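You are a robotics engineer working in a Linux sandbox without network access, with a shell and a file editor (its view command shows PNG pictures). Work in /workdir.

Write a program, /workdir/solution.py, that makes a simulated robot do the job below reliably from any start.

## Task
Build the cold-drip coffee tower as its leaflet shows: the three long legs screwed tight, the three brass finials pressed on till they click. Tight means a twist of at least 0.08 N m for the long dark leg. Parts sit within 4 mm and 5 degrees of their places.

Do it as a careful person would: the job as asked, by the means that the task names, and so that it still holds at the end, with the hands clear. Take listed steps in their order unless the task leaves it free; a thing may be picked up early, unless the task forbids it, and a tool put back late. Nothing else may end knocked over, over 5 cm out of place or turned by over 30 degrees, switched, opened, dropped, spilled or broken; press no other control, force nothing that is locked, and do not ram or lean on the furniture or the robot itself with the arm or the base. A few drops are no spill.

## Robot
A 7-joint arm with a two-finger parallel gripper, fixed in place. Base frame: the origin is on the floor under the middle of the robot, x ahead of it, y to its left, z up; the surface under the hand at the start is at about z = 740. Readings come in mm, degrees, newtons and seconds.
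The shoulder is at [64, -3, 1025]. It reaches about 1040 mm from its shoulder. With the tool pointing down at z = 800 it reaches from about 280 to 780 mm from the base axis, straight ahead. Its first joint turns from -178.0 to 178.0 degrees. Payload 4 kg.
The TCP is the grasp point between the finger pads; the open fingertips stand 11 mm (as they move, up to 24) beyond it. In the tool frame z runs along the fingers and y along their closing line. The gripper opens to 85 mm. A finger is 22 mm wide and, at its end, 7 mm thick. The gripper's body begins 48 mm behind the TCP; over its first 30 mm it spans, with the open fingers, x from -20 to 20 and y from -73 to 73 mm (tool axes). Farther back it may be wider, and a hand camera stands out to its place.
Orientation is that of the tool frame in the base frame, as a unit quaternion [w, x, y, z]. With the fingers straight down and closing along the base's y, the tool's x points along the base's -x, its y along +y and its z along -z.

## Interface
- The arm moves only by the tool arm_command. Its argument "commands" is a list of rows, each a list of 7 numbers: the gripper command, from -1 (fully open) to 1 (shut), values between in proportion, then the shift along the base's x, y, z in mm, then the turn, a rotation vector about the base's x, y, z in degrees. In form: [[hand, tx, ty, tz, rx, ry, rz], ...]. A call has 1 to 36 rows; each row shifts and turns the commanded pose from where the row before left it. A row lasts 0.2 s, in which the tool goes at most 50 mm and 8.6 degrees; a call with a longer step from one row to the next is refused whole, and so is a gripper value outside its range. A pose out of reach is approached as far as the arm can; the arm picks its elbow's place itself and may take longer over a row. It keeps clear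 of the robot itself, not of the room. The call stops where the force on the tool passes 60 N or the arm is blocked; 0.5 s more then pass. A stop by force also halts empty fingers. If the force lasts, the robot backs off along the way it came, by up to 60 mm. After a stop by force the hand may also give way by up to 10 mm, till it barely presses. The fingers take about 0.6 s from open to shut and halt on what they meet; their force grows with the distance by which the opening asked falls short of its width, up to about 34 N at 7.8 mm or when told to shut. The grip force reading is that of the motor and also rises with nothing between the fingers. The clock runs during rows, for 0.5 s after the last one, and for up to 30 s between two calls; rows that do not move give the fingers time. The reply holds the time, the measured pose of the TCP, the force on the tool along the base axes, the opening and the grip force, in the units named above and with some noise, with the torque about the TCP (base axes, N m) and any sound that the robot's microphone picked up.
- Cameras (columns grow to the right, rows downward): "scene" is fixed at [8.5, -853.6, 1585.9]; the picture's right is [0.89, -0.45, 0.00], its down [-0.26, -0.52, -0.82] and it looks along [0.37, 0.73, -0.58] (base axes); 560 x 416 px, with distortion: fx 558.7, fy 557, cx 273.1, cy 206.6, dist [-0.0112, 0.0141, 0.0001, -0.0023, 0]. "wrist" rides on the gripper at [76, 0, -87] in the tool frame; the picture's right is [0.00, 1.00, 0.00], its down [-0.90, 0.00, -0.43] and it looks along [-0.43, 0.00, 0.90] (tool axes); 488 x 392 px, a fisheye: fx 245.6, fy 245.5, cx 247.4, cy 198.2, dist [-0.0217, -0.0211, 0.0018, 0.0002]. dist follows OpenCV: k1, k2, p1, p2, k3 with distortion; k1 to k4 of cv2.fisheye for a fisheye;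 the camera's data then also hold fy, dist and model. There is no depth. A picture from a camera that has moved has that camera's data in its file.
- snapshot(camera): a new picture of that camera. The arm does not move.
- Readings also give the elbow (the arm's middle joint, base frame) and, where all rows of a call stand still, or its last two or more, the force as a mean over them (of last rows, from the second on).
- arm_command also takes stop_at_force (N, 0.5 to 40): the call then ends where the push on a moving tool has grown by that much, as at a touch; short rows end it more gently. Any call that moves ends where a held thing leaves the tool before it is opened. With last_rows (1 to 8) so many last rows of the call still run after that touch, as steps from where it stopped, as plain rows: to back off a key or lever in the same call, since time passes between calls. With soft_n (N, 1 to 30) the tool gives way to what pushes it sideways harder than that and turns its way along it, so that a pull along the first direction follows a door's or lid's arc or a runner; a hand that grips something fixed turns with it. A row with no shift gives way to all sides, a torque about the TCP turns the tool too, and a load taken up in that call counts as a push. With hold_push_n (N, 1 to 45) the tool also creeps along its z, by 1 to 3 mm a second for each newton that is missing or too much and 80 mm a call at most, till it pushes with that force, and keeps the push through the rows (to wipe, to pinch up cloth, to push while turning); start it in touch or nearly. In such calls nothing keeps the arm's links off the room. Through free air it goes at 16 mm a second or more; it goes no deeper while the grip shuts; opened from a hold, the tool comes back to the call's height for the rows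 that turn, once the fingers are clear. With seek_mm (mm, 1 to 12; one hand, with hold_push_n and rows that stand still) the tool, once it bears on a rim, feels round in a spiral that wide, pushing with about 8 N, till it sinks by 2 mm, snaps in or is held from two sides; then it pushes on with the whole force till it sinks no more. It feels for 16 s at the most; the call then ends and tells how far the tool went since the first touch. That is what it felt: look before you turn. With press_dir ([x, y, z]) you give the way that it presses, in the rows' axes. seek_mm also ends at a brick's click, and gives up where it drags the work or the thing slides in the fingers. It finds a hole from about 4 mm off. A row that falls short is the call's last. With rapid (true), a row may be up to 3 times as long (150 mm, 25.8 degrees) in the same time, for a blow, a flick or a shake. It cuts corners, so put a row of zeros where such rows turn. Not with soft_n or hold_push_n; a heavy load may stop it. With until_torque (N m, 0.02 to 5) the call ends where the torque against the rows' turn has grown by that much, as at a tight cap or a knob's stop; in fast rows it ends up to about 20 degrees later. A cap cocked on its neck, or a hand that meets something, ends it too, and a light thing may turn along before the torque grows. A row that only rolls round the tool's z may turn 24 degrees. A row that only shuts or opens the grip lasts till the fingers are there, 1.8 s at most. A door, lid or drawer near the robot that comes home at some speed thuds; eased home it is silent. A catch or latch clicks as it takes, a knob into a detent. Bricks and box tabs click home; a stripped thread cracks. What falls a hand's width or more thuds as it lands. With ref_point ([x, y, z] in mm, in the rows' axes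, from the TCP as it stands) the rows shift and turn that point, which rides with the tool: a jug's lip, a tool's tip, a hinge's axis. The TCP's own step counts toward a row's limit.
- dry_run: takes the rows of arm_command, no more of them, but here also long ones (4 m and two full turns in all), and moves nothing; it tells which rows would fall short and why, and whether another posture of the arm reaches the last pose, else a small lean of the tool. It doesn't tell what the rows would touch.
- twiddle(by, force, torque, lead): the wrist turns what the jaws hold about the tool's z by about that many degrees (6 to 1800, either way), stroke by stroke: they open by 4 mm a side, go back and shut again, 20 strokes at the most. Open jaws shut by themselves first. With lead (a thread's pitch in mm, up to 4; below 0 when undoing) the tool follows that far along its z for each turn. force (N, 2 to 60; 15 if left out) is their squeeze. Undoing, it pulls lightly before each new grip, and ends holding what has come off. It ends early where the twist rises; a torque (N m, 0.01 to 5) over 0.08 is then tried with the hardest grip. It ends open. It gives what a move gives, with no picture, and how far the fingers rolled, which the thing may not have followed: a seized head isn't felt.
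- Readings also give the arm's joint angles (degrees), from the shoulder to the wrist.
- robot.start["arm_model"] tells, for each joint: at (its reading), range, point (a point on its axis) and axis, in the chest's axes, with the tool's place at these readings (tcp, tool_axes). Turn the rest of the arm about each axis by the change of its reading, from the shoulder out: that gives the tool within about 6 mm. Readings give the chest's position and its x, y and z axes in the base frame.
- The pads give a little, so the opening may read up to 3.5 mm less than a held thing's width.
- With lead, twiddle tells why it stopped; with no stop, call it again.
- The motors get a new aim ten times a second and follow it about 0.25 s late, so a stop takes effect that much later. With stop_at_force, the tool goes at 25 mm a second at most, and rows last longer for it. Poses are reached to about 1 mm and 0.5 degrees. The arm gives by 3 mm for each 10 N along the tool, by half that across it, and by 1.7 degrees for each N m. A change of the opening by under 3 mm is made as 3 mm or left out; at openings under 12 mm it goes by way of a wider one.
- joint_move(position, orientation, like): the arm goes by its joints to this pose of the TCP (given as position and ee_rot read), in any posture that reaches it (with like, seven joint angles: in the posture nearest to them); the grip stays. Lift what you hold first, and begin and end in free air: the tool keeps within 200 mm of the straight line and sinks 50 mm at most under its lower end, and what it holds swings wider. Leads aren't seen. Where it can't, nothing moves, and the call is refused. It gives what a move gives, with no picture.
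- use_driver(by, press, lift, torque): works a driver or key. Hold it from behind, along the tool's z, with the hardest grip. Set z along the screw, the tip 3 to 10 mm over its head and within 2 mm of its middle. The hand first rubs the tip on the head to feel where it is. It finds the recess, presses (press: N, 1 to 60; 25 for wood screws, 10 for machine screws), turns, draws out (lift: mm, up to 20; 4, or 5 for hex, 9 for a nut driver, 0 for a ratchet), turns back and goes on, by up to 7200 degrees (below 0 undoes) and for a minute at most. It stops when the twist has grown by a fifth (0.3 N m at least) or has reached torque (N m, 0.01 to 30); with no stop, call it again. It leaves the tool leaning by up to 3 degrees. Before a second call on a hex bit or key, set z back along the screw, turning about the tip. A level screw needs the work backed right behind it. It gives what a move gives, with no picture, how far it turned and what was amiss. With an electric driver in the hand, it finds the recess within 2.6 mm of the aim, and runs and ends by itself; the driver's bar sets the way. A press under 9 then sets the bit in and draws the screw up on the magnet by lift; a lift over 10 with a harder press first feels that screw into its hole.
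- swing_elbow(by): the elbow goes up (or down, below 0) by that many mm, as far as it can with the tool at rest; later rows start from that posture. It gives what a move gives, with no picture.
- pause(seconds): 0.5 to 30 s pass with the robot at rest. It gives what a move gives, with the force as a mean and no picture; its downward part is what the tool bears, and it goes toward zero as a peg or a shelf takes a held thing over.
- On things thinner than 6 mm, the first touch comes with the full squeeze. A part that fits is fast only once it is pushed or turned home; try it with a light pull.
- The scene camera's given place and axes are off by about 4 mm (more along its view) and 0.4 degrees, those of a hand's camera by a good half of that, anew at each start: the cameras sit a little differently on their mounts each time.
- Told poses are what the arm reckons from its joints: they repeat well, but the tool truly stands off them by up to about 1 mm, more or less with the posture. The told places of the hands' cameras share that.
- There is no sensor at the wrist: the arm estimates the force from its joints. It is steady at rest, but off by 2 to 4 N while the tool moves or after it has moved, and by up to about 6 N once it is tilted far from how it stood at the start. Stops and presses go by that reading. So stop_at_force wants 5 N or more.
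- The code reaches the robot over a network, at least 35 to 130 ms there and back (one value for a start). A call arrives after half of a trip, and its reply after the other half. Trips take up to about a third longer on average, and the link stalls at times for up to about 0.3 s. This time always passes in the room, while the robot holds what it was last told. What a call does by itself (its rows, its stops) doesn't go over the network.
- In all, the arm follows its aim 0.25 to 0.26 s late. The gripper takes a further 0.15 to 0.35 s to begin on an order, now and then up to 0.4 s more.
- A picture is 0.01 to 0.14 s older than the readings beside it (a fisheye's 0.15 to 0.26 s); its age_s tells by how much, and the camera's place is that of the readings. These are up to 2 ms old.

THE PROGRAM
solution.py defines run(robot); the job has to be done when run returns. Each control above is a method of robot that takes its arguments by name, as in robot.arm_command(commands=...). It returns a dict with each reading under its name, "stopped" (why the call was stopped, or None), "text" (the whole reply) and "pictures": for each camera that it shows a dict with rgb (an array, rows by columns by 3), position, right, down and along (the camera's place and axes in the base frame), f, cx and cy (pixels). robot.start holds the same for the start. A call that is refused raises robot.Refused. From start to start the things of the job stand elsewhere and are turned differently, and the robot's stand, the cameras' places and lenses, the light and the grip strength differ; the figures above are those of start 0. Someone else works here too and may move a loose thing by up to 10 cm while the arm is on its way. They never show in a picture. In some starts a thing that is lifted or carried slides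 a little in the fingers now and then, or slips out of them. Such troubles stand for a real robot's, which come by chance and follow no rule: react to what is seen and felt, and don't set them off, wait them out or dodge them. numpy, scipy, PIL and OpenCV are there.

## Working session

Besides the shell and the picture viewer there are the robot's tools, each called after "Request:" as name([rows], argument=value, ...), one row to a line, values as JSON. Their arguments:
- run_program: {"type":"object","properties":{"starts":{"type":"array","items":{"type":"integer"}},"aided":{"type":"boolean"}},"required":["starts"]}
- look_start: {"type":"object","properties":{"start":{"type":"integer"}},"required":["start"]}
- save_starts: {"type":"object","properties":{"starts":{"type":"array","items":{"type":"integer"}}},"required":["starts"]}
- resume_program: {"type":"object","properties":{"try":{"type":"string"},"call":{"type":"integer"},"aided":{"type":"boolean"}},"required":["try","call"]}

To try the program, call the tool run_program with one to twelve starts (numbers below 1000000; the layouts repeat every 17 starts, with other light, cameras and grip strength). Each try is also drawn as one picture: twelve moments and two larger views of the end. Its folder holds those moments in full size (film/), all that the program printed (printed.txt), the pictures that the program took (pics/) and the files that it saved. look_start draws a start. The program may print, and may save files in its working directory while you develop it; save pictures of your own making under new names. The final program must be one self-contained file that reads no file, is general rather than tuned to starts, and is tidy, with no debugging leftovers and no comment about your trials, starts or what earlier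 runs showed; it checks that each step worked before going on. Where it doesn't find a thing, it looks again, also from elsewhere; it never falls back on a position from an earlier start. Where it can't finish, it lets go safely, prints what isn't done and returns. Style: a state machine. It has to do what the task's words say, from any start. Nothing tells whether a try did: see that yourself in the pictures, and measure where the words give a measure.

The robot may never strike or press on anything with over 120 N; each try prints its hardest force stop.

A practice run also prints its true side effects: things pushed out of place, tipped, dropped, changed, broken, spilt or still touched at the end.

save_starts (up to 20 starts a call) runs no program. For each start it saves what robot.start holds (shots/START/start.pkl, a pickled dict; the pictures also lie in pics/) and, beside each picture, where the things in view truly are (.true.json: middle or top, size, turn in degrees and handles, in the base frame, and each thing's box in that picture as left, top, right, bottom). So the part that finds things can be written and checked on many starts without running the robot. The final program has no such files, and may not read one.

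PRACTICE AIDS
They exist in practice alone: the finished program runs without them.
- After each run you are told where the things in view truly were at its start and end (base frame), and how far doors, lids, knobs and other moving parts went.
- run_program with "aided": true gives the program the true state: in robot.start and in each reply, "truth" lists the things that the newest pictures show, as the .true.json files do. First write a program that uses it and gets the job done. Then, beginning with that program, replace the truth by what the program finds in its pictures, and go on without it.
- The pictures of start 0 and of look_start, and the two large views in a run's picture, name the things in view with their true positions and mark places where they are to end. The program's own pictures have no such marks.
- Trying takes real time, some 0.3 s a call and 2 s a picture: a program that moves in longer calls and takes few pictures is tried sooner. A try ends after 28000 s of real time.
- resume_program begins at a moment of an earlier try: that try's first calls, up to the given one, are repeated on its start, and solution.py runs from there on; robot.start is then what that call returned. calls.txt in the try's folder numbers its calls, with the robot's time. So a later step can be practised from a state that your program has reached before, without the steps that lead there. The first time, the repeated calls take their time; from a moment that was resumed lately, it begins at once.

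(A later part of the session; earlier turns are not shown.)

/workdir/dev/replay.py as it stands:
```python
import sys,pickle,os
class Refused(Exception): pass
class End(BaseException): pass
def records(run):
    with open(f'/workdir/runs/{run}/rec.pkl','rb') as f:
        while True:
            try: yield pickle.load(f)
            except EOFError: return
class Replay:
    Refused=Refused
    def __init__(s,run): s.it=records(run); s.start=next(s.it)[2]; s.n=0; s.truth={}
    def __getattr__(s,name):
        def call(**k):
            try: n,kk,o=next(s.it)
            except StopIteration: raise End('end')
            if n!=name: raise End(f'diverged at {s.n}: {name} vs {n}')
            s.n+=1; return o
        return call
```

```bash
cd /workdir; cat src/e_scene.py src/f_plan.py
```

```text
# ---------------------------------------------------------------- the tower, and what is where

@dataclass
class Step:
    """A part, its place in the base's frame, how deep it goes into its seat, and the step whose part seats it."""
    kind: Kind
    place: tuple
    entry: float
    host: int = None


STEPS = [
    *(Step(LEG, (*stud, 23), 12) for stud in STUDS),
    Step(BEAKER, (0, 0, 23), 8),
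    Step(RED_LID, (0, 0, 92), 6, 3),
    Step(PLATE, (0, 0, 138), 26),
    Step(CYLINDER, (0, 0, 126), 20, 5),
    Step(FILTER, (0, 0, 130), 54, 6),
    *(Step(POST, (*stud, 146), 18, k) for k, stud in enumerate(STUDS)),
    Step(PLATE, (0, 0, 231), 19),
    *(Step(FINIAL, (*stud, 239.5), 11, 8 + k) for k, stud in enumerate(STUDS)),
    Step(TANK, (0, 0, 223), 16, 11),
    Step(BLUE_LID, (0, 0, 297), 6, 15),
    Step(VALVE, (0, 0, 224.5), 88, 16),
]


class Scene:
    """The base, the parts built onto it, those still loose, and the other things on the table."""

    def __init__(self):
        self.base, self.built, self.loose, self.others = None, [], [], []
        self.table, self.ghosts = None, []

    @property
    def tower(self):
        return [self.base, *self.built] if self.base else []

    @property
    def step(self):
        return STEPS[len(self.built)]

    @property
    def host(self):
        return None if self.step.host is None else self.built[self.step.host]

    def things(self, but=()):
        return [thing for thing in self.tower + self.loose + self.others if thing not in but]

    def seat(self):
        """Where the next part belongs."""
        pose = self.base.pose @ Pose(self.step.place)
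        return Pose([*self.host.pose.p[:2], pose.p[2]], pose.R) if self.host else pose

    def fit(self, views, group, spread, searches=(9, 5, 3, 2)):
        spread = np.multiply(spread, (1, 1, 1, 1, 1, len(group) > 1 or bool(group[0].kind.turns)))
        return match(views, group, self.things(but=group), standing(*group[-1].pose.p), spread, searches)

    def refine(self, views, thing, spread=(8, 8, 0, 0, 0, 4), searches=(9, 5, 3, 2), share=0.5):
        """Moves a thing to where the views show it; tells whether they show that share of its outline."""
        result = self.fit(views, [thing], spread, searches)
        if result.reaches(share):
            thing.pose = result.change @ thing.pose
        return result.reaches(share)

    def follow_tower(self, views, searches=(9, 5, 3, 2)):
        """Moves the tower to where the views show its upper parts; tells whether they do."""
        level = max(thing.pose.p[2] for thing in self.tower) - 100
        upper = [thing for thing in self.tower if thing.pose.p[2] + thing.kind.height > level]
        result = self.fit(views, upper, (8, 8, 0, 0, 0, 4), searches)
        if result.reaches():
            for thing in self.tower:
                thing.pose = result.change @ thing.pose
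        return result.reaches()

    def find_tower(self, views):
        """Searches the views for the tower, by its top plate or else by its base."""
        top = [thing for thing in self.tower if thing.kind in (BASE, PLATE)][-1]
        likeness, pose = Chart(views, top.pose.p, 260, 3.0).find(top.kind, z=top.pose.p[2])[0]
        if likeness < 0.3:
            return False
        change = pose @ top.pose.inverse()
        for thing in self.tower:
            thing.pose = change @ thing.pose
        return self.follow_tower(views, (14, 9, 5, 3, 2))

    def room(self, xy, but=()):
        """How far places on the table lie from all known things."""
        points = np.insert(xy, 2, TABLE, axis=-1)
        return np.min([solid.beside(frame.inverse()(points)) for thing in self.things(but)
                       for frame, solid in thing.obstacles()], axis=0)

    def nearest_views(self, views, thing):
        showing = [view for view in views if view.shows([thing.middle])[0]]
        return sorted(showing, key=lambda view: np.linalg.norm(view.camera.p - thing.middle))[:3]

    def find_others(self, views):
        """Finds the rack, the stand and the leaflet, and notes where the table is bare."""
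        self.table = Chart(views, self.base.pose.p, 600, 4.0)
        facing = self.base.pose.yaw + np.arange(-30, 31, 3)
        for kind, yaws in ((RACK, None), (STAND, None), (LEAFLET, facing)):
            likeness, pose = self.table.find(kind, yaws=yaws)[0]
            if likeness > 0.4:
                self.others = [thing for thing in self.others if thing.kind is not kind] + [Thing(kind, pose)]
                self.refine(self.nearest_views(views, self.others[-1]), self.others[-1], share=0.38)

    def drop_gone(self, views, things):
        """Follows loose things that the views show, and forgets those that they show to be gone."""
        for thing in things:
            result = self.fit(self.nearest_views(views, thing), [thing], (4, 4, 0, 0, 0, 2))
            if result.shown >= 25 and not result.reaches(0.38):
                self.loose.remove(thing)

    def find_missing(self, views):
        """Searches the views for the parts that are neither built in nor known."""
        to_do = [step.kind for step in STEPS[len(self.built):]]
        fine, coarse = (Chart(views, self.base.pose.p, 560, cell) for cell in (2.0, 4.0))
        for kind in (PLATE, LEG, POST, VALVE, RED_LID, BLUE_LID, CYLINDER, FILTER, BEAKER, TANK, FINIAL):
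            wanted = to_do.count(kind) - sum(thing.kind is kind for thing in self.loose)
            if wanted <= 0:
                continue
            chart = coarse if kind is PLATE else fine
            holders = [thing for thing in self.others if (kind, thing.kind) in ((LEG, RACK), (POST, RACK), (VALVE, STAND))]
            allowed, found = self.room(chart.xy, but=holders) > 4, []
            for ghost in self.ghosts:
                allowed &= (ghost.kind is not kind) | (np.linalg.norm(chart.xy - ghost.pose.p[:2], axis=-1) > 16)
            for likeness, pose in chart.find(kind, wanted + 2, allowed=allowed):
                thing = Thing(kind, pose)
                if likeness > 0.3 and self.refine(self.nearest_views(views, thing), thing, searches=(6, 4, 2), share=0.38):
                    found.append(thing)
            self.loose += found[:wanted]

    def free_spots(self, part):
        """Bare places on the table that are well within reach, the best first."""
        xy, size = self.table.xy, int((part.kind.reach + 30) / 2)
        bare = cv2.blur(self.table.layer("table", TABLE)[0], (size, size)) > 0.9
        room = self.room(xy, but=[part]) - part.kind.reach
        cost = (np.linalg.norm(xy - part.pose.p[:2], axis=-1) / 10 + np.maximum(80 - room, 0) + 1000 * (~bare | (room < 20))
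                + np.maximum(np.abs(np.linalg.norm(xy - SHOULDER[:2], axis=-1) - 470) - 120, 0))
        for _ in range(6):
            if cost.min() < 1000:
                spot = xy[np.unravel_index(cost.argmin(), cost.shape)]
                cost = cost + 1000 * (np.linalg.norm(xy - spot, axis=-1) < 70)
                yield standing(*spot, TABLE, part.pose.yaw)


# ---------------------------------------------------------------- choosing a grip

@dataclass
class Grip:
    """A way to hold a thing: the point between the pads and the lowest level of the fingertips, in the thing's frame."""
    middle: tuple
    lowest: float
    width: float
    play: float = 20.0
    yaws: tuple = tuple(range(0, 360, 15))
    cost: float = 0.0

    def tool(self, yaw, lean):
        """The tool's pose with the pads' lowest corner at that level and their width centred on the middle."""
        axes, a, side = pointing_down(yaw, lean), np.radians(abs(lean)) + 1e-9, 1 if lean >= 0 else -1
        height = self.middle[2] - self.lowest
        behind = height * np.tan(a)
        ahead = min(height / np.tan(a), 22 / np.cos(a) - behind)
        corner = self.middle - height * UP - side * heading(yaw) * (ahead - behind) / 2
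        return Pose(corner - axes @ (-11 * side, 0, fingertips(self.width)), axes)


GRIPS = {
    LEG: [Grip((0, 0, 98), 79, 18)],
    POST: [Grip((0, 0, 68), 49, 18)],
    BEAKER: [Grip((0, 0, 64), 52, 57.5, 18)],
    TANK: [Grip((0, 0, 69), 57, 60, 18)],
    CYLINDER: [Grip((0, 0, 45), 30, 46, 18)],
    RED_LID: [Grip((0, 0, 12), 7.5, 57.5, 18)],
    BLUE_LID: [Grip((0, 0, 12), 7.5, 60, 18)],
    FILTER: [Grip((0, 0, 63), 57, 13)],
    FINIAL: [Grip((0, 0, 9), 2.6, 19, 16)],
    VALVE: [Grip((0, 0, 98), 91, 18)],
    PLATE: [Grip((0, -48.2, 4), -4, 52, 14, (0, 180)), Grip((0, 48.2, 4), -4, 52, 14, (0, 180)),
            Grip((-35.6, 0, 5), 0.5, 28, 12, (90, 270), 3.0)],
}
LEANS = (0, 8, -8, 15, -15, 22, -22, 30, -30, 40, 50)


@dataclass
class Plan:
    """The grip, the tool's pose in the part's frame, and by how much the part is turned in its seat."""
    grip: Grip
    tool: Pose
    spin: float


def clutter(scene, part, grip, tool):
    """A cost for the outer fingertip at a plate coming down where the table was not seen to be bare."""
    if part.kind is not PLATE:
        return 0.0
    outward = unit(part.pose.R @ np.multiply(grip.middle, (1, 1, 0)))
    spot = tool((0, 0, fingertips(grip.width))) + outward * (grip.width / 2 + grip.play / 2 + 6)
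    near = np.linalg.norm(scene.table.xy - spot[:2], axis=-1) < 8
    return 6.0 * (scene.table.layer("table", TABLE + 4)[0][near].sum() < 0.25 * near.sum())


def hover(part, grip):
    """The way from the grip up to where the fingers are over the part."""
    return (part.kind.height - grip.lowest + 15) * UP


def pick_costs(part, grip, lean, things):
    return pose_costs([part.pose @ grip.tool(yaw, lean) for yaw in grip.yaws], skin_of(hand_solids(grip.width + grip.play)),
                      things, hover(part, grip)[2] + 5)


def boxed_in(scene, part):
    """Whether the tower, as it will stand when the part's turn comes, keeps the hand off the part."""
    before = STEPS[:max(k for k, step in enumerate(STEPS) if step.kind is part.kind)]
    tower = [scene.base] + [Thing(step.kind, scene.base.pose @ Pose(step.place)) for step in before]
    return not any(pick_costs(part, grip, lean, tower + scene.others).min() < 9 for lean in LEANS[:9] for grip in GRIPS[part.kind])


def make_plan(scene, part, seat, entry):
    """The best way to take a part from where it is to a seat; None if there is none."""
    rims = [thing for thing in scene.built[-1:] if thing.kind in (BEAKER, TANK) and thing is scene.host]
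    things = scene.things(but=[part, *rims])
    nearby = [thing for thing in things if np.linalg.norm((thing.pose.p - part.pose.p)[:2]) < 180]
    options = []
    for lean, grip in product(LEANS, GRIPS[part.kind]):
        if options and min(option[0] for option in options) < abs(lean) / 8:
            break
        tools = [grip.tool(yaw, lean) for yaw in grip.yaws]
        picks = pick_costs(part, grip, lean, scene.things(but=[part]) if part.pose.p[2] < TABLE + 50 else things)
        seats = pose_costs([seat @ tool for tool in tools], skin_of(hand_solids(grip.width + 10)), things, entry + 25)
        for k, tool in enumerate(tools):
            j = k if part.kind.turns else int(seats.argmin())
            cost = picks[k] + seats[j] + grip.cost + abs(lean) / 8 + clutter(scene, part, grip, part.pose @ tool)
            if cost < 100:
                cost += 3 * blocked(part.middle[None], (part.pose @ tool)(CAMERA) + hover(part, grip), nearby)[0]
                options.append((cost, Plan(grip, tool, grip.yaws[j] - grip.yaws[k])))
    for _, plan in sorted(options, key=lambda option: option[0])[:12]:
        body = np.vstack([skin_of(hand_solids(plan.grip.width)), plan.tool.inverse()(skin_of(part.kind.solids))])
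        above = seat @ standing(0, 0, entry + 25, plan.spin) @ plan.tool
        if route(part.pose @ plan.tool, above, body, scene.things(but=[part]), CARRYING):
            return plan
    return None
```

```bash
cd /workdir; cat src/g_job.py
```

```text
# ---------------------------------------------------------------- the job

SWEEP = [(330, a) for a in (-65, -35, -5, 25, 55)] + [(560, a) for a in (55, 31, 7, -17, -41, -65)]
THREAD = 4.0
PECKS = [np.zeros(3), *(1.3 * heading(np.arange(0, 360, 60))), *(2.6 * heading(np.arange(30, 360, 60)))]
PATIENCE = 8


def aloft(distance, azimuth):
    """A pose high over the table."""
    return Pose(SHOULDER + heading(azimuth) * distance, pointing_down(azimuth, 10)).at_height(1130)


class Job:
    """The state machine: each state is a method that returns the next one."""

    def __init__(self, robot):
        self.robot, self.arm, self.scene = robot, Arm(robot), Scene()
        self.table_colour, self.mount_error = np.array([140.0, 170.0, 155.0]), None
        self.views, self.checked = [], []
        self.part = self.plan = self.shelf = None
        self.hold = self.held_width = None
        self.troubles = 0

    def run(self):
        state = self.survey
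        while state:
            try:
                state = state()
            except (Trouble, self.robot.Refused) as trouble:
                print(f"trouble with part {len(self.scene.built) + 1}: {trouble}")
                self.troubles += 1
                state = self.recover if self.troubles <= PATIENCE else self.give_up

    # ---- moving and looking

    def in_the_way(self):
        return self.scene.things(but=[self.part] if self.hold else [])

    def body(self):
        points = skin_of(hand_solids(max(self.arm.opening, 8)))
        return np.vstack([points, self.hold(skin_of(self.part.kind.solids))]) if self.hold else points

    def travel(self, goal):
        poses = route(self.arm.pose, goal, self.body(), self.in_the_way(), CARRYING if self.hold else EMPTY_HANDED)
        if poses is None:
            raise Trouble("there is no free way for the hand")
        self.arm.follow(poses)

    def picture(self):
        self.arm.rest()
        view = View(self.robot.snapshot(camera="wrist")["pictures"]["wrist"], self.table_colour)
        self.table_colour = view.table_colour
        if self.mount_error is not None:
            view.mount(self.mount_error)
        view.hide(self.arm.pose, hand_solids(self.arm.opening))
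        return view

    def look_at(self, point, distance, turned=0.0, through=()):
        """A picture of a point from about that distance, with the hand turned about so far off its azimuth."""
        sight = np.array([-np.sin(np.radians(20)), 0, np.cos(np.radians(20))])
        poses, costs = [], []
        for farther, roll, lean in product((0, 60, 130, 220), range(-150, 151, 15), (0, 12, 25, 40, 55, -15)):
            axes = pointing_down(bearing(point - SHOULDER) + roll, lean)
            poses.append(Pose(point - axes @ (sight * (distance + farther) + CAMERA), axes))
            costs.append(farther / 40 + abs(roll - turned) / 15 + abs(lean) / 12)
        body, things = self.body(), self.in_the_way()
        around = point + 14 * heading(np.arange(0, 360, 60))
        for k in np.argsort(costs):
            pose = poses[k]
            if (slack(pose.p, pose.R) > 6 and not blocked(around, pose(CAMERA), self.scene.things(through)).any()
                    and pose_costs([pose], body, things)[0] < 4 and route(self.arm.pose, pose, body, things, EMPTY_HANDED)):
                self.travel(pose)
                return self.picture()
        raise Trouble("there is no place to look from")

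    def take_stock(self):
        """Brings what is known of the table up to date with the latest views."""
        self.scene.drop_gone(self.views, list(self.scene.loose))
        for view, thing in product(self.views, self.scene.built):
            view.hide(thing.pose, [solid for solid in thing.kind.solids if thing.kind in (PLATE, LEG, POST)])
        self.scene.find_missing(self.views)

    # ---- the part in the hand

    def goal(self):
        return self.shelf or self.scene.seat()

    def entry(self):
        return 0.0 if self.shelf else self.scene.step.entry

    def tool_at_goal(self, above):
        return (self.goal() @ standing(0, 0, 0, self.plan.spin) @ self.hold.inverse()).moved(above * UP)

    def height_over_goal(self):
        return self.arm.pose(self.hold.p)[2] - self.goal().p[2]

    def holds(self):
        return bool(self.hold) and abs(self.arm.opening - self.held_width) < 1.8

    def inspect_hold(self, spread=(1, 0, 6, 0, 3, 1), noticed=(1.2, 9, 2, 9, 2.5, 1)):
        """Takes a picture, makes sure that the part is in the fingers and follows it where it has noticeably slid."""
        view, tool, part = self.picture(), self.arm.pose, self.part
        if not self.holds():
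            raise Trouble(f"the {part.kind.name} has slipped out of the fingers")
        part.pose = tool @ self.hold
        spread = np.multiply(spread, (1, 1, 1, 1, 1, bool(part.kind.turns)))
        pivot = Pose(part.pose(self.plan.grip.middle), tool.R)
        for searches in ((4, 3, 2, 2), (18, 12, 7, 4, 2, 2)):
            result = match([view], [part], self.in_the_way(), pivot, spread, searches)
            if result.reaches(0.65):
                slide = pivot.inverse() @ result.change @ pivot
                spread = spread * (np.abs([*slide.p, *turn_vector(slide.R)]) > noticed)
                if spread.any():
                    part.pose = match([view], [part], self.in_the_way(), pivot, spread, searches).change @ part.pose
                    self.hold = tool.inverse() @ part.pose
                break
        view.hide(part.pose, part.kind.solids)
        return view

    def clear_part(self):
        """Raises the fingers till they are over the part."""
        top = self.part.pose(skin_of(self.part.kind.solids))[:, 2].max()
        self.arm.rise(max(top + 12 - self.arm.pose(self.body())[:, 2].min(), 10))

    # ---- states

    def survey(self):
        """Sweeps the camera over the table and finds the tower and the parts."""
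        if self.scene.base:
            self.travel(aloft(330, bearing(self.arm.pose.p - SHOULDER)))
        self.arm.grip(WIDE_OPEN)
        self.arm.unfold(aloft(*SWEEP[0]).moved(20 * UP))
        self.views = []
        for place in SWEEP:
            self.arm.follow([aloft(*place)], 45)
            self.views.append(self.picture())
        if not self.scene.built:
            likeness, pose = Chart(self.views, (520, 0), 680, 4.0).find(BASE)[0]
            if likeness < 0.4:
                raise Trouble("the base is not to be seen")
            self.scene.base = Thing(BASE, pose)
        elif not self.scene.follow_tower(self.views) and not self.scene.find_tower(self.views):
            raise Trouble("the tower is not to be seen")
        self.scene.find_others(self.views)
        if self.mount_error is None:
            return self.calibrate
        self.take_stock()
        return self.choose

    def calibrate(self):
        """Looks at the base from several sides, to learn how the camera sits on the hand."""
        scene = self.scene
        self.arm.raise_elbow()
        self.take_stock()
        views = [self.look_at(scene.base.pose((5, 0, 30)), distance, turned, [scene.base])
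                 for distance, turned in ((300, -105), (210, -75), (190, -15), (290, 15), (210, 60), (250, 105))]
        result = match(views, [scene.base], scene.things(but=[scene.base]), scene.base.pose, (10, 10, 0, 0, 0, 5),
                       (14, 9, 5, 3, 2, 2), (3, 3, 3, 0.5, 0.5, 0.5))
        if not result.reaches(0.6):
            raise Trouble("the base is not where it was")
        scene.base.pose, self.mount_error = result.change @ scene.base.pose, result.mount
        self.views += views
        for view in self.views:
            view.mount(self.mount_error)
        scene.loose = []
        scene.find_others(self.views)
        self.take_stock()
        return self.choose

    def choose(self):
        """Picks out the next part, or first one that the growing tower would box in."""
        scene = self.scene
        if len(scene.built) == len(STEPS):
            return self.finish
        kind = scene.step.kind
        unchecked = [thing for thing in scene.loose if thing.kind is not kind and thing not in self.checked]
        for thing in unchecked:
            self.checked.append(thing)
            if boxed_in(scene, thing):
                self.part = thing
                return self.prepare
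        candidates = [thing for thing in scene.loose if thing.kind is kind]
        if not candidates:
            self.part, scene.ghosts = None, []
            raise Trouble(f"no {kind.name} is to be seen")
        if self.part not in candidates:
            self.part = min(candidates, key=lambda thing: np.linalg.norm(thing.pose.p - scene.seat().p))
        return self.prepare

    def prepare(self):
        """Has a look at the part and plans how to take it to its seat, or else to a better place on the table."""
        scene, part = self.scene, self.part
        self.arm.raise_elbow()
        self.arm.grip(WIDE_OPEN)
        if not scene.refine([self.look_at(part.middle, 230 + part.kind.height / 2, through=[part])], part):
            scene.loose.remove(part)
            scene.ghosts.append(part)
            raise Trouble(f"the {part.kind.name} is not where it was")
        self.shelf = None
        self.plan = make_plan(scene, part, scene.seat(), scene.step.entry) if part.kind is scene.step.kind else None
        spots = (spot for spot in scene.free_spots(part) if not boxed_in(scene, Thing(part.kind, spot)))
        while self.plan is None:
            self.shelf = next(spots, None)
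            if self.shelf is None:
                raise Trouble(f"the hand cannot get at the {part.kind.name}")
            self.plan = make_plan(scene, part, self.shelf, 0)
        return self.grasp

    def grasp(self):
        """Hovers over the part, looks closely, goes down and grips it."""
        part, grip = self.part, self.plan.grip
        rise = hover(part, grip)
        self.arm.grip(grip.width + grip.play)
        self.travel((part.pose @ self.plan.tool).moved(rise))
        result = self.scene.fit([self.picture()], [part], (4, 4, 0, 0, 0, 2), (8, 5, 3, 2))
        if result.reaches():
            part.pose = result.change @ part.pose
        elif result.shown >= 20:
            raise Trouble(f"the {part.kind.name} is not where it was")
        target = part.pose @ self.plan.tool
        self.arm.settle(target.moved(rise))
        if self.arm.feel(target.p - self.arm.pose.p, 9.0, 4.0):
            raise Trouble(f"the fingers met something on their way to the {part.kind.name}")
        self.arm.settle(target, (0, 0, fingertips(grip.width)))
        self.arm.grip(grip.width - 5)
        self.arm.rest(1)
        if abs(self.arm.opening - grip.width + 0.3) > 2.5:
            raise Trouble(f"the fingers did not close on the {part.kind.name}")
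        hold = self.arm.pose.inverse() @ part.pose
        self.hold, self.held_width = hold.moved((0, -hold(grip.middle)[1], 0)), self.arm.opening
        if part.kind in (LEG, FINIAL) and np.linalg.norm(part.pose.p - self.scene.seat().p) < 8:
            return self.release
        self.inspect_hold((1.5, 0.3, 0, 0, 0, 2), noticed=0)
        return self.carry

    def carry(self):
        """Lifts the part, takes it over its seat and measures both."""
        self.arm.rise(20, 4.0)
        if self.part.kind is PLATE and not self.shelf:
            aside = -165 * unit(self.scene.base.pose.R @ np.multiply(self.plan.grip.middle, (1, 1, 0)))
            self.travel(self.tool_at_goal(self.entry() + 70).moved(aside))
            self.find_seat(self.inspect_hold())
        self.travel(self.tool_at_goal(self.entry() + 25))
        view = self.inspect_hold()
        if self.part.kind is not PLATE and not self.shelf:
            self.find_seat(view)
        return self.seat

    def find_seat(self, view):
        if not self.scene.follow_tower([view]):
            raise Trouble("the tower is not where it was")

    def seat(self):
        """Lowers the part into its seat by feel; where it lands on the rim, it tries again a little to the side."""
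        rest = THREAD if self.part.kind is LEG and not self.shelf else 0.0
        self.arm.heard = ""
        for peck in PECKS:
            above = self.tool_at_goal(self.entry() + 3).moved(peck)
            self.arm.settle(above, self.hold.p)
            self.arm.feel(-(self.height_over_goal() - rest + 6) * UP)
            if self.height_over_goal() > rest + 2:
                self.arm.press(10)
            if self.height_over_goal() > rest + 2.5:
                self.arm.ease_off()
                self.inspect_hold()
            if not self.holds():
                raise Trouble(f"the {self.part.kind.name} has slipped out of the fingers")
            if self.height_over_goal() <= rest + 2.5:
                break
            self.arm.rise(self.entry() + 3 - self.height_over_goal(), 4.0)
        else:
            raise Trouble(f"the {self.part.kind.name} does not go into its seat")
        return self.release

    def release(self):
        self.arm.ease_off()
        self.part.pose, self.hold = self.arm.pose @ self.hold, None
        self.arm.grip(self.plan.grip.width + 10)
        if self.shelf:
            self.clear_part()
            return self.search if self.troubles else self.choose
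        return {LEG: self.screw, FINIAL: self.snap_on}.get(self.part.kind, self.check)

    def screw(self):
        """Turns the leg down its stud till the twist rises, then nips it up till it slips in the hardest grip."""
        seat, grip = self.scene.seat(), GRIPS[LEG][0]
        start = Pose(seat.p) @ grip.tool(bearing(seat.p - SHOULDER) + 60, 0)
        turned = 0.0
        for _ in range(6):
            above = start.moved(max(THREAD - turned / 360, 0) * UP)
            self.arm.follow([above])
            self.arm.settle(above)
            rolled, tight = self.arm.twiddle(520, 0.14)
            turned += rolled
            if self.arm.opening < 10:
                raise Trouble("the leg is not between the fingers")
            if tight and (turned > 1300 or rolled < 20):
                break
        else:
            raise Trouble("the leg does not come tight")
        self.arm.grip(0)
        self.arm.send([(0, 0, 0, 0, 0, -4)] * 6 + [np.zeros(6)] * 2)
        self.arm.grip(grip.width + 10)
        self.part.pose = seat
        return self.check

    def snap_on(self):
        """Presses the finial with the shut fingertips, harder and harder, till it clicks."""
        self.clear_part()
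        self.arm.grip(0)
        top = self.scene.seat()((0, 0, FINIAL.height + 7))
        leans = [(yaw, lean) for lean in (0, 6, -6, 12, -12) for yaw in range(0, 360, 15)]
        poses = [Pose(top, pointing_down(*way)) @ Pose((0, 0, -fingertips(0))) for way in leans]
        costs = pose_costs(poses, self.body(), self.scene.things(but=[self.part]), 10)
        above = poses[np.argmin(costs + [abs(lean) / 3 + abs(wrap(yaw - self.arm.pose.yaw)) / 90 for yaw, lean in leans])]
        self.travel(above.moved(10 * UP))
        self.arm.settle(above, (0, 0, fingertips(0)))
        self.arm.feel(-12 * UP)
        for _ in range(32):
            if "snap" in self.arm.heard or self.arm.force[2] > 53:
                break
            self.arm.send([(0, 0, -2, 0, 0, 0), np.zeros(6)])
        self.arm.send([(0, 0, 10, 0, 0, 0)] * 4)
        if "snap" not in self.arm.heard:
            raise Trouble("the finial has not clicked")
        return self.check

    def check(self):
        """Looks from two sides whether the part sits where it belongs."""
        scene, part = self.scene, self.part
        self.clear_part()
        self.arm.grip(WIDE_OPEN)
        views = [self.look_at(part.pose((0, 0, part.kind.height)), 180, turned, [part]) for turned in (-45, 45)]
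        scene.follow_tower(views, (12, 7, 4, 2))
        seat = scene.seat()
        part.pose = seat
        if not scene.refine(views, part, (2, 2, 0.5, 2, 2, 2), (5, 3, 2, 2), share=0.38):
            raise Trouble(f"the {part.kind.name} is not to be seen in its place")
        off = np.linalg.norm((part.middle - seat((0, 0, part.kind.height / 2))) * (1, 1, 0.8))
        if off > 3.5 or part.pose.tilt > 4:
            raise Trouble(f"the {part.kind.name} sits {off:.0f} mm and {part.pose.tilt:.0f} degrees off its place")
        part.pose = standing(*part.middle[:2], seat.p[2], seat.yaw)
        scene.loose.remove(part)
        scene.built.append(part)
        self.troubles = 0
        return self.choose

    def recover(self):
        """Gets clear, then tries again with what is still in the hand, or looks for what is not."""
        self.arm.rest()
        if self.holds():
            if self.troubles > 1 and self.part.kind is not VALVE:
                self.shelf = next(self.scene.free_spots(self.part), None)
            self.arm.rise(self.entry() + 10)
            return self.carry
        if self.hold:
            self.scene.loose.remove(self.part)
            self.part.pose, self.hold = standing(*self.arm.pose.p[:2], TABLE), None
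        self.arm.grip(self.arm.opening + 8)
        self.arm.rise(50)
        return self.search if self.part else self.survey

    def search(self):
        """Looks round the place where the part was last seen, and over the whole table if it is not there."""
        scene, kind = self.scene, self.part.kind
        self.arm.grip(WIDE_OPEN)
        self.views = [self.look_at(self.part.middle, 330, turned, [self.part]) for turned in (-75, 0, 75)]
        self.take_stock()
        if self.troubles > 1 or sum(t.kind is kind for t in scene.things()) < sum(s.kind is kind for s in STEPS):
            return self.survey
        return self.choose

    def give_up(self):
        """Puts down what is in the hand, gets clear and tells what is missing."""
        with suppress(Trouble, self.robot.Refused, StopIteration):
            if self.holds():
                self.shelf = next(self.scene.free_spots(self.part))
                self.travel(self.tool_at_goal(20))
        with suppress(Trouble, self.robot.Refused):
            if self.holds():
                self.arm.feel(-(self.arm.pose.p[2] - TABLE) * UP, pace=4.0)
            self.arm.grip(self.arm.opening + 12)
            self.arm.rise(100)
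        print("not done:", ", ".join(step.kind.name for step in STEPS[len(self.scene.built):]))
        return None

    def finish(self):
        self.travel(aloft(330, bearing(self.arm.pose.p - SHOULDER)))
        print("the tower is built")
        return None


def run(robot):
    Job(robot).run()
```

```bash
cd /workdir; cat dev/build.sh dev/hook.py dev/brief.sh dev/lab.py dev/ed.py; ls dev runs tmp | head -150; nproc; free -g
```

```text
#!/bin/bash
cd /workdir; cat src/[a-z]_*.py > dev/sol.py
if [ "$1" == final ]; then cp dev/sol.py solution.py; else cat dev/sol.py dev/${1:-hook}.py > solution.py 2>/dev/null; fi


# ======== development only
import pickle, time, traceback, builtins
_log=open('log.txt','w')
def dbg(*a):
    builtins.print(*a,file=_log,flush=True)
def print(*a):
    dbg('>>',*a)
np.set_printoptions(precision=1,suppress=True,linewidth=200)
class Rec:
    def __init__(s,r): s.r=r; s.start=r.start; s.Refused=r.Refused; s.n=0; s.f=open('rec.pkl','wb'); s.truth={}; s.keep(r.start,'start',{})
    def keep(s,o,name,k):
        pickle.dump((name,k,{a:b for a,b in o.items()}),s.f); s.f.flush()
        if o.get('truth'): s.truth=o['truth']
    def __getattr__(s,name):
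        def call(**k):
            o=getattr(s.r,name)(**k); s.n+=1; s.keep(o,name,k)
            if name!='snapshot' and (o.get('stopped') or o.get('heard') or 'hold_push_n' in k or name=='twiddle'):
                ex=[l for l in o['text'].split('\n') if l.split(':')[0] not in ('t','position','ee_rot','wrist_force','ft_torque','opening','finger_force','joint angles','elbow','chest position','chest axes') and not l.startswith('joints allow')]
                dbg(f'    #{s.n}',name,{a:b for a,b in k.items() if a not in('commands','press_dir')},o['position'],'F',o['wrist_force'],'o',o['opening'],str(ex).replace('the force on the tool changed by as much as was asked','touch').split('; the commanded pose')[0][:200], np.round(o['joint angles']) if name=='twiddle' else '')
            return o
        return call
TN={'long leg':'long dark leg','short post':'short black post','filter disc':'stalked filter disc','blue lid':'blue tank lid'}
def true_of(job,t):
    c=t.pose((0,0,t.kind.height/2)) if t.kind is not PLATE else t.pose((11.7,0,4))
    T=job.robot.truth; T=T['things'] if isinstance(T,dict) and 'things' in T else T
    L=[x for x in T if x['name']==TN.get(t.kind.name,t.kind.name)]
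    if not L: return ''
    x=min(L,key=lambda x:np.linalg.norm(x['centre']-c)); return f"true-est {x['centre']-c} z {x['foot_top_z']} tilt {x['tilt']}"
def _state(name):
    f=getattr(Job,name)
    def g(self):
        dbg(f'#{self.robot.n} t={self.arm.reading["t"]:.0f} [{len(self.scene.built)}] {name}',self.part.kind.name if self.part else '',self.arm.pose.p, 'j',np.round(self.arm.reading['joint angles']).astype(int) if name in('carry','seat') else '')
        r=f(self)
        if name=='check' and self.part: dbg('   ',true_of(self,self.part))
        if name in('calibrate','survey','search'): dbg('    loose',len(self.scene.loose),'missing',[k.name for k in set(s.kind for s in STEPS) if sum(t.kind is k for t in self.scene.things())<sum(s.kind is k for s in STEPS)],[t.kind.name for t in self.scene.others])
        return r
    setattr(Job,name,g)
for _n in [n for n in 'survey calibrate prepare grasp carry seat screw snap_on check recover give_up finish search release rescue right upend'.split() if hasattr(Job,n)]: _state(_n)
_match=match; _quiet=[0]
def match(views,things,others,pivot,spread,*a,**k):
    r=_match(views,things,others,pivot,spread,*a,**k); d=pivot.inverse()@r.change@pivot
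    if not _quiet[0]: dbg('    match',things[-1].kind.name[:12],len(things),'v',len(views),d.p,turn_vector(d.R),f'{r.met}/{r.shown}',*( [np.array2string(r.mount,precision=2)] if r.mount.any() else []),'->',(r.change@things[-1].pose).p)
    return r
_stock=Job.take_stock
def take_stock(self,*a,**k):
    _quiet[0]=1
    try: return _stock(self,*a,**k)
    finally: _quiet[0]=0
Job.take_stock=take_stock
_plan=make_plan
def make_plan(scene,part,seat,*a,**k):
    t=time.time(); r=_plan(scene,part,seat,*a,**k)
    if r: T=part.pose@r.tool; dbg(f'    plan grip {r.grip.middle} yaw {T.yaw:.0f} lean {np.degrees(np.arcsin(T.R[2,0])):.0f} spin {r.spin} {time.time()-t:.1f}s')
    else: dbg('    plan none')
    return r
def run(robot):
    job=Job(robot if type(robot).__name__=='Replay' else Rec(robot)); t=time.time()
    try: job.run()
    except Exception: dbg(traceback.format_exc()); raise
    import resource; dbg('real',time.time()-t,'calls',job.robot.n,'MB',resource.getrusage(resource.RUSAGE_SELF).ru_maxrss//1000)
_send=Arm.send
def send(self,steps,**o):
    r=_send(self,steps,**o)
    if len(steps)==2 and steps[0][2]==-2: dbg('      push',self.pose.p[2].round(1),self.force,self.heard)
    return r
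Arm.send=send
#!/bin/bash
# brief.sh run_dir from_step [to_step]
awk -v a=$2 -v b=${3:-99} '/^#/{s=$3; gsub(/[\[\]]/,"",s); s+=0} s>=a&&s<=b' /workdir/runs/$1/log.txt | sed -E 's/ +/ /g; s/\[ /[/g; s/-0\. /0. /g; s/\[-?0\. 0\. -?0\. ?\] //; s/ j $//; s/arm_command //; s/stopped in row/row/' | cut -c1-${W:-190}
"""offline helpers: pictures of a run with their context"""
import re,sys,time,glob,os
import numpy as np, cv2
from sol import *
from replay import records
from common import save
np.set_printoptions(precision=2,suppress=True,linewidth=200)
NAMES={'walnut plate':PLATE,'long dark leg':LEG,'short black post':POST,'brass finial':FINIAL,'red banded beaker':BEAKER,'blue banded tank':TANK,'green flanged cylinder':CYLINDER,'stalked filter disc':FILTER,'valve pin':VALVE,'red funnel lid':RED_LID,'blue tank lid':BLUE_LID}
def find_run(run):
    return os.path.basename(glob.glob(f'/workdir/runs/{run}*')[0]) if not os.path.exists(f'/workdir/runs/{run}') else run
def load(run,want=None):
    run=find_run(run); log=open(f'/workdir/runs/{run}/log.txt').read()
    m=re.findall(r'\d+/\d+ \[([^\]]*)\] ->',log); mount=np.array(m[-1].split(),float) if m else np.zeros(6)
    states=[(int(a),int(b),c,d.strip()) for a,b,c,d in re.findall(r'^#(\d+) t=\d+ \[(\d+)\] (\w+) ([a-z ]*)',log,re.M)]
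    out={}; tc=np.array([140,170,155.]); last=None
    for n,(name,k,o) in enumerate(records(run)):
        if name!='snapshot':
            if 'position' in o: last=o
            continue
        if k.get('camera')!='wrist': continue
        st=[s for s in states if s[0]<n][-1]
        if want and not want(n,*st[1:]): continue
        v=View(o['pictures']['wrist'],tc); tc=v.table_colour; v.mount(mount)
        w,x,y,z=last['ee_rot']; v.tool=Pose(last['position'],Rotation.from_quat([x,y,z,w]).as_matrix()); v.opening=last['opening']
        v.hide(v.tool,hand_solids(v.opening)); v.n=n; v.step,v.state,v.part=st[1:]; v.truth=o.get('truth'); v.run=run; v.mnt=mount
        out[n]=v
    return out
def true_things(v,kind=None):
    T=v.truth['things'] if isinstance(v.truth,dict) else v.truth
    return [Thing(NAMES[t['name']],standing(*t['centre'][:2],t['foot_top_z'][0],t['yaw'])) for t in T if t['name'] in NAMES and (kind is None or NAMES[t['name']] is kind)]
def overlay(v,things,half=60,sc=4,centre=None,dots=True):
    rgb=(v.picture['rgb']*(0.75+0.25*v.open[...,None])).astype(np.uint8)
    im=cv2.resize(rgb,None,fx=sc,fy=sc,interpolation=cv2.INTER_CUBIC); al=[]
    for t in things:
        for o in t.kind.outlines:
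            P=t.pose(o.edge(t.pose.inverse()(v.camera.p))[0])
            for u in (v.project(P)+.5)*sc-.5:
                if dots: cv2.circle(im,(int(round(u[0])),int(round(u[1]))),1,(255,0,255),-1)
                al.append(u)
    m=(np.min(al,0)+np.max(al,0))/2 if centre is None else np.array(centre)*sc
    im=cv2.getRectSubPix(im,(int(2*half*sc),int(2*half*sc)),(float(int(m[0])),float(int(m[1]))))
    cv2.putText(im,f'{getattr(v,"run","")[9:]}#{getattr(v,"n","")}',(3,14),0,0.5,(255,255,0),1); return im
def sheet(ims,cols,name='/workdir/tmp/a.png'):
    ims=list(ims)
    while len(ims)%cols: ims.append(ims[0]*0)
    save(name,np.vstack([np.hstack(ims[i:i+cols]) for i in range(0,len(ims),cols)]))
def fitdims(groups,params,searches=(6,4,3,2,2),zs=0.01,verbose=True,others=None):
    """groups: [(views, thing)], params: [(object, attr)] or lists of them"""
    params=[p if isinstance(p,list) else [p] for p in params]
    def bump(p,d):
        for o,a in p:
            if callable(o): o(d)
            else: setattr(o,a,getattr(o,a)+d)
    for p in params: bump(p,.0137)
    N=len(params); M=N+4*len(groups)+1; sw=0.0
    for search in searches:
        A=[];b=[];shown=0;tag=[]
        for g,(views,t) in enumerate(groups):
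            for v in views:
                for oi,o in enumerate(t.kind.outlines):
                    eye=t.pose.inverse()(v.camera.p); P,al,out=o.edge(eye)
                    if not len(P): continue
                    W=t.pose(P); u=v.project(W); nr=unit(v.project(t.pose(P+.1*al))-u)[:,::-1]*(1,-1); nr*=np.sign(((v.project(t.pose(P+.1*out))-u)*nr).sum(1))[:,None]
                    vis=sample(v.open,u[None])[0]>.99
                    if others: vis&=~blocked(t.pose(P+out),v.camera.p,others(v,t))
                    off,f=find_edges(v,u,nr,o.colour,search); J=np.zeros((len(P),M)); ok=True
                    for i,p in enumerate(params):
                        bump(p,.002); Q=o.edge(eye)[0]; bump(p,-.002)
                        if len(Q)!=len(P): ok=False; break
                        J[:,i]=((v.project(t.pose(Q))-u)*nr).sum(1)/.002
                    if not ok: continue
                    for i in range(3): J[:,N+4*g+i]=((v.project(W+.01*np.eye(3)[i])-u)*nr).sum(1)/.01
                    J[:,N+4*g+3]=((v.project(t.pose(P@turn(UP*.01).T))-u)*nr).sum(1)/.01*bool(t.kind.turns)
                    J[:,-1]=not isinstance(o,Band); k=vis&f&(np.abs(J).max(1)<50)
                    A.append(J[k]); b.append((off-J[:,-1]*sw)[k]); shown+=vis.sum(); tag+=[oi]*k.sum()
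        A=np.vstack(A);b=np.concatenate(b);x=np.zeros(M); pri=np.r_[np.full(N,3.),np.tile([5,5,zs,3],len(groups)),.3]**-2.
        for sc in np.linspace(search/2,.6,6):
            Wt=A.T/(1+((b-A@x)/sc)**2); H=Wt@A+np.diag(pri); x=np.linalg.solve(H,Wt@b-np.r_[np.zeros(M-1),sw/.09])
        for p,d in zip(params,x): bump(p,d)
        for g,(_,t) in enumerate(groups): t.pose=Pose(t.pose.p+x[N+4*g:N+4*g+3],turn(UP*x[N+4*g+3])@t.pose.R)
        sw+=x[-1]
    r=b-A@x; sd=np.sqrt(np.diag(np.linalg.inv(H))); tag=np.array(tag)
    if verbose:
        print(groups[0][1].kind.name,f'met {(np.abs(r)<1).sum()}/{shown} swell {sw:.2f}',' '.join(f'{type(p[0][0]).__name__}.{p[0][1]}={p[0][0](0) if callable(p[0][0]) else getattr(*p[0]):.2f}±{s:.2f}' for p,s in zip(params,sd)),'per outline',[f'{(np.abs(r[tag==i])<1).sum()}/{(tag==i).sum()}' for i in np.unique(tag)])
def sets(pattern='*'):
    import pickle
    for f in sorted(glob.glob(f'/workdir/tmp/set_{pattern}.pkl')):
        L=pickle.load(open(f,'rb'))
        for v in L: v.open=v.open.astype(np.float32)
        yield os.path.basename(f)[4:-4],L
KN={k.name:k for k in list(globals().values()) if isinstance(k,Kind)}
def raw(v): return v.truth['things'] if isinstance(v.truth,dict) else v.truth
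def true_middle(v,kind,near):
    L=[t for t in raw(v) if NAMES.get(t['name']) is kind]
    if not L: return None
    t=min(L,key=lambda t:np.linalg.norm(np.array(t['centre'])-near))
    return t if np.linalg.norm(np.array(t['centre'])-near)<90 else None
def as_thing(t):
    kind=NAMES[t['name']]; p=standing(*t['centre'][:2],(t['foot_top_z'][0]+t['foot_top_z'][1]-kind.height)/2,t['yaw'])
    if kind is PLATE: p=p@standing(0,0,0,90)@standing(-11.6,0,0)
    return Thing(kind,p)
def sub(f,a,b,c=1):
    f='/workdir/src/'+f if '/' not in f else f
    s=open(f).read(); assert s.count(a)>=1,(f,a); open(f,'w').write(s.replace(a,b) if c==0 else s.replace(a,b,c))
def between(f,a,b,new):
    f='/workdir/src/'+f if '/' not in f else f
    s=open(f).read(); i=s.index(a); j=s.index(b,i+1) if b else len(s); open(f,'w').write(s[:i]+new+s[j:])
dev:
arm0.py
brief.sh
build.sh
bundle.py
col.py
collect1.py
common.py
crops.py
data.py
ed.py
hook.py
lab.py
m1.py
m2.py
meas.py
mkset.py
p.sh
replay.py
sol.py
src_v1
t1.py
t10.py
t11.py
t12.py
t13.py
t14.py
t15.py
t16.py
t17.py
t18.py
t19.py
t2.py
t3.py
t4.py
t5.py
t6.py
t7.py
t8.py
t9.py

runs:
002_start0
003_start0
004_start0
005_start0
006_start0
007_start0
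008_start0
009_start0
010_start0
011_start0
011_start1
011_start2
011_start3
011_start4
011_start5
011_start6
011_start7
011_start8
012_start10
012_start11
012_start12
012_start13
012_start14
012_start15
012_start16
012_start9
013_start0
014_start0
015_start0
015_start1
015_start2
015_start3
015_start5
015_start8
016_start0
016_start1
016_start2
016_start3
016_start4
016_start5
016_start8
016_start9
017_start0
017_start1
017_start4
017_start5
017_start8
017_start9

tmp:
D.pkl
a.png
b.png
fin.pkl
m0.png
m1.png
o1
o2
p1.txt
p2.txt
sc0.png
sc1.png
sc2.png
scene0.pkl
scene1.pkl
scene10.pkl
scene11.pkl
scene12.pkl
scene13.pkl
scene14.pkl
scene15.pkl
scene16.pkl
scene2.pkl
scene3.pkl
scene4.pkl
scene5.pkl
scene6.pkl
scene7.pkl
scene8.pkl
scene9.pkl
set_016_start2.pkl
set_016_start3.pkl
set_016_start5.pkl
set_017_start0.pkl
set_017_start1.pkl
set_017_start4.pkl
set_017_start5.pkl
set_017_start8.pkl
set_017_start9.pkl
2
               total        used        free      shared  buff/cache   available
Mem:               3           0           3           0           0           3
Swap:              0           0           0
```

```bash
cd /workdir; cat dev/t9.py dev/t16.py dev/t19.py dev/mkset.py; cat runs/017_start0/calls.txt | head -5; ls runs/017_start0
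```

```text
# plan feasibility on saved scenes
from lab import *
import pickle,sol
KN={k.name:k for k in vars(sol).values() if isinstance(k,Kind)}
def scene_of(k):
    b,loose,others,table=pickle.load(open(f'/workdir/tmp/scene{k}.pkl','rb'))
    sc=Scene(); sc.base=Thing(BASE,b); sc.loose=[Thing(KN[n],p) for n,p in loose]; sc.others=[Thing(KN[n],p) for n,p in others]; sc.table=table
    return sc
class FakeArm:
    def __init__(s): s.pose=aloft(400,0); s.opening=85
    def follow(s,poses,pace=0): s.pose=poses[-1]
class FakeRobot: start={}; Refused=Trouble
if __name__=='__main__':
  for k in map(int,sys.argv[1:]):
    t0=time.time(); sc=scene_of(k); s=f'{k}:'
    job=Job(FakeRobot()); job.arm=FakeArm(); job.scene=sc; job.picture=lambda:None
    def look(tag,*a,**kw):
        global s
        try: job.look_at(*a,**kw)
        except Trouble as e: s+=f' !{tag}'
    for d,tn in ((300, -105), (210, -75), (190, -15), (290, 15), (210, 60), (250, 105)): look('cal',sc.base.pose((5,0,30)),d,tn,[sc.base])
    for i,st in enumerate(STEPS):
        c=[t for t in sc.loose if t.kind is st.kind]; seat=sc.seat()
        if not c: s+=f' [{i} missing]'; sc.built.append(Thing(st.kind,seat)); continue
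        part=min(c,key=lambda t:np.linalg.norm(t.pose.p-seat.p))
        job.arm.opening=85
        look(f'look{i}',part.middle,230+st.kind.height/2,through=[part])
        p=make_plan(sc,part,seat,st.entry)
        if p is None:
            for spot in sc.free_spots(part):
                p=make_plan(sc,part,spot,0)
                if p:
                    s+=f' [{i} relay {np.degrees(np.arcsin((part.pose@p.tool).R[2,0])):.0f}]'; part.pose=spot; p=make_plan(sc,part,seat,st.entry); break
        if p is None: s+=f' [{i} NONE]'
        else:
            T=part.pose@p.tool; lean=np.degrees(np.arcsin(T.R[2,0]))
            if abs(lean)>1 or p.grip.cost: s+=f' {i}:{lean:.0f}'+('*' if p.grip.cost else '')
            job.arm.pose=(seat@standing(0,0,0,p.spin)@p.tool).moved(40*UP)
            if st.kind is PLATE:
                job.part=part; job.hold=p.tool.inverse(); job.plan=p; job.arm.opening=p.grip.width; job.arm.pose=T.moved(20*UP)
                aside = -165 * unit(sc.base.pose.R @ np.multiply(p.grip.middle, (1, 1, 0)))
                try: job.travel(job.tool_at_goal(st.entry+70).moved(aside)); job.travel(job.tool_at_goal(st.entry+25))
                except Trouble: s+=f' !aside{i}'
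                job.hold=None
        part.pose=seat; job.arm.opening=85
        for tn in (-45,45): look(f'check{i}',part.pose((0,0,part.kind.height)),180,tn,[part])
        sc.loose.remove(part); sc.built.append(part)
    print(s,f'{time.time()-t0:.0f}s',flush=True)
from lab import *
run,step,name=sys.argv[1],int(sys.argv[2]),sys.argv[3]
V=load(run,lambda n,s,state,part: s==step and state in('grasp','carry','seat','check'))
for n,v in list(V.items())[:int(sys.argv[4])]:
    T=v.truth['things'] if isinstance(v.truth,dict) else v.truth
    L=[t for t in T if name in t['name']]
    t=min(L,key=lambda t:np.linalg.norm(np.array(t['centre'])-v.tool.p))
    b=[x for x in T if 'base' in x['name']]
    print(n,v.state,'tool',v.tool.p,'zaxis',v.tool.R[:2,2]*57.3,'part',t['centre'],t['foot_top_z'],'tilt',t['tilt'],'in tool',v.tool.inverse()(t['centre']),'base',[(x['centre'],x['yaw']) for x in b])
print(t)
from lab import *
ims=[]
def show(run,name,cond,count,half,sc,want=None):
    V=load(run,want or (lambda n,s,state,part: state in('search','survey','prepare') and n>60)); C=[]
    for n,v in V.items():
        for t in raw(v):
            if name in t['name'] and cond(t):
                c=np.array(t['centre'])
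                if v.shows([c])[0]: C.append((np.linalg.norm(v.camera.p-c),n,v,t))
    C.sort(key=lambda c:c[:2]); last=None; k=0
    for d,n,v,t in C:
        if last is not None and np.linalg.norm(last-v.camera.p)<20: continue
        last=v.camera.p; ims.append(overlay(v,[],half,sc,centre=v.project(np.array(t['centre'],float)))); print(run,n,round(d),t); k+=1
        if k==count: break
show('016_start9','beaker',lambda t:t['tilt']>30,3,45,3,lambda n,*a:395<n<520)
show('017_start9','finial',lambda t:t['tilt']>30,3,27,5,lambda n,*a:n<200)
show('016_start5','leg',lambda t:t['tilt']>30,2,90,1.5,lambda n,*a:320<n<460)
show('017_start9','leg',lambda t:t['tilt']>30,2,90,1.5,lambda n,*a:380<n)
sheet(ims,5)
from lab import *
import pickle
for run in sys.argv[1:]:
    V=load(run,lambda n,s,state,part: state in('prepare','grasp','carry','seat','check'))
    keep=[]; seats={}
    for n,v in V.items():
        if v.state=='seat':
            seats[v.step]=seats.get(v.step,0)+1
            if seats[v.step]>2: continue
        v.open=v.open.astype(np.uint8); v.picture={k:x for k,x in v.picture.items()}; keep.append(v)
    pickle.dump(keep,open(f'/workdir/tmp/set_{run}.pkl','wb')); print(run,len(keep))
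1 1.3 s arm_command
2 8.1 s joint_move
3 9.2 s arm_command
4 10.1 s arm_command
5 10.2 s snapshot
calls.txt
film
film.png
log.txt
pics
printed.txt
rec.pkl
solution.py
```

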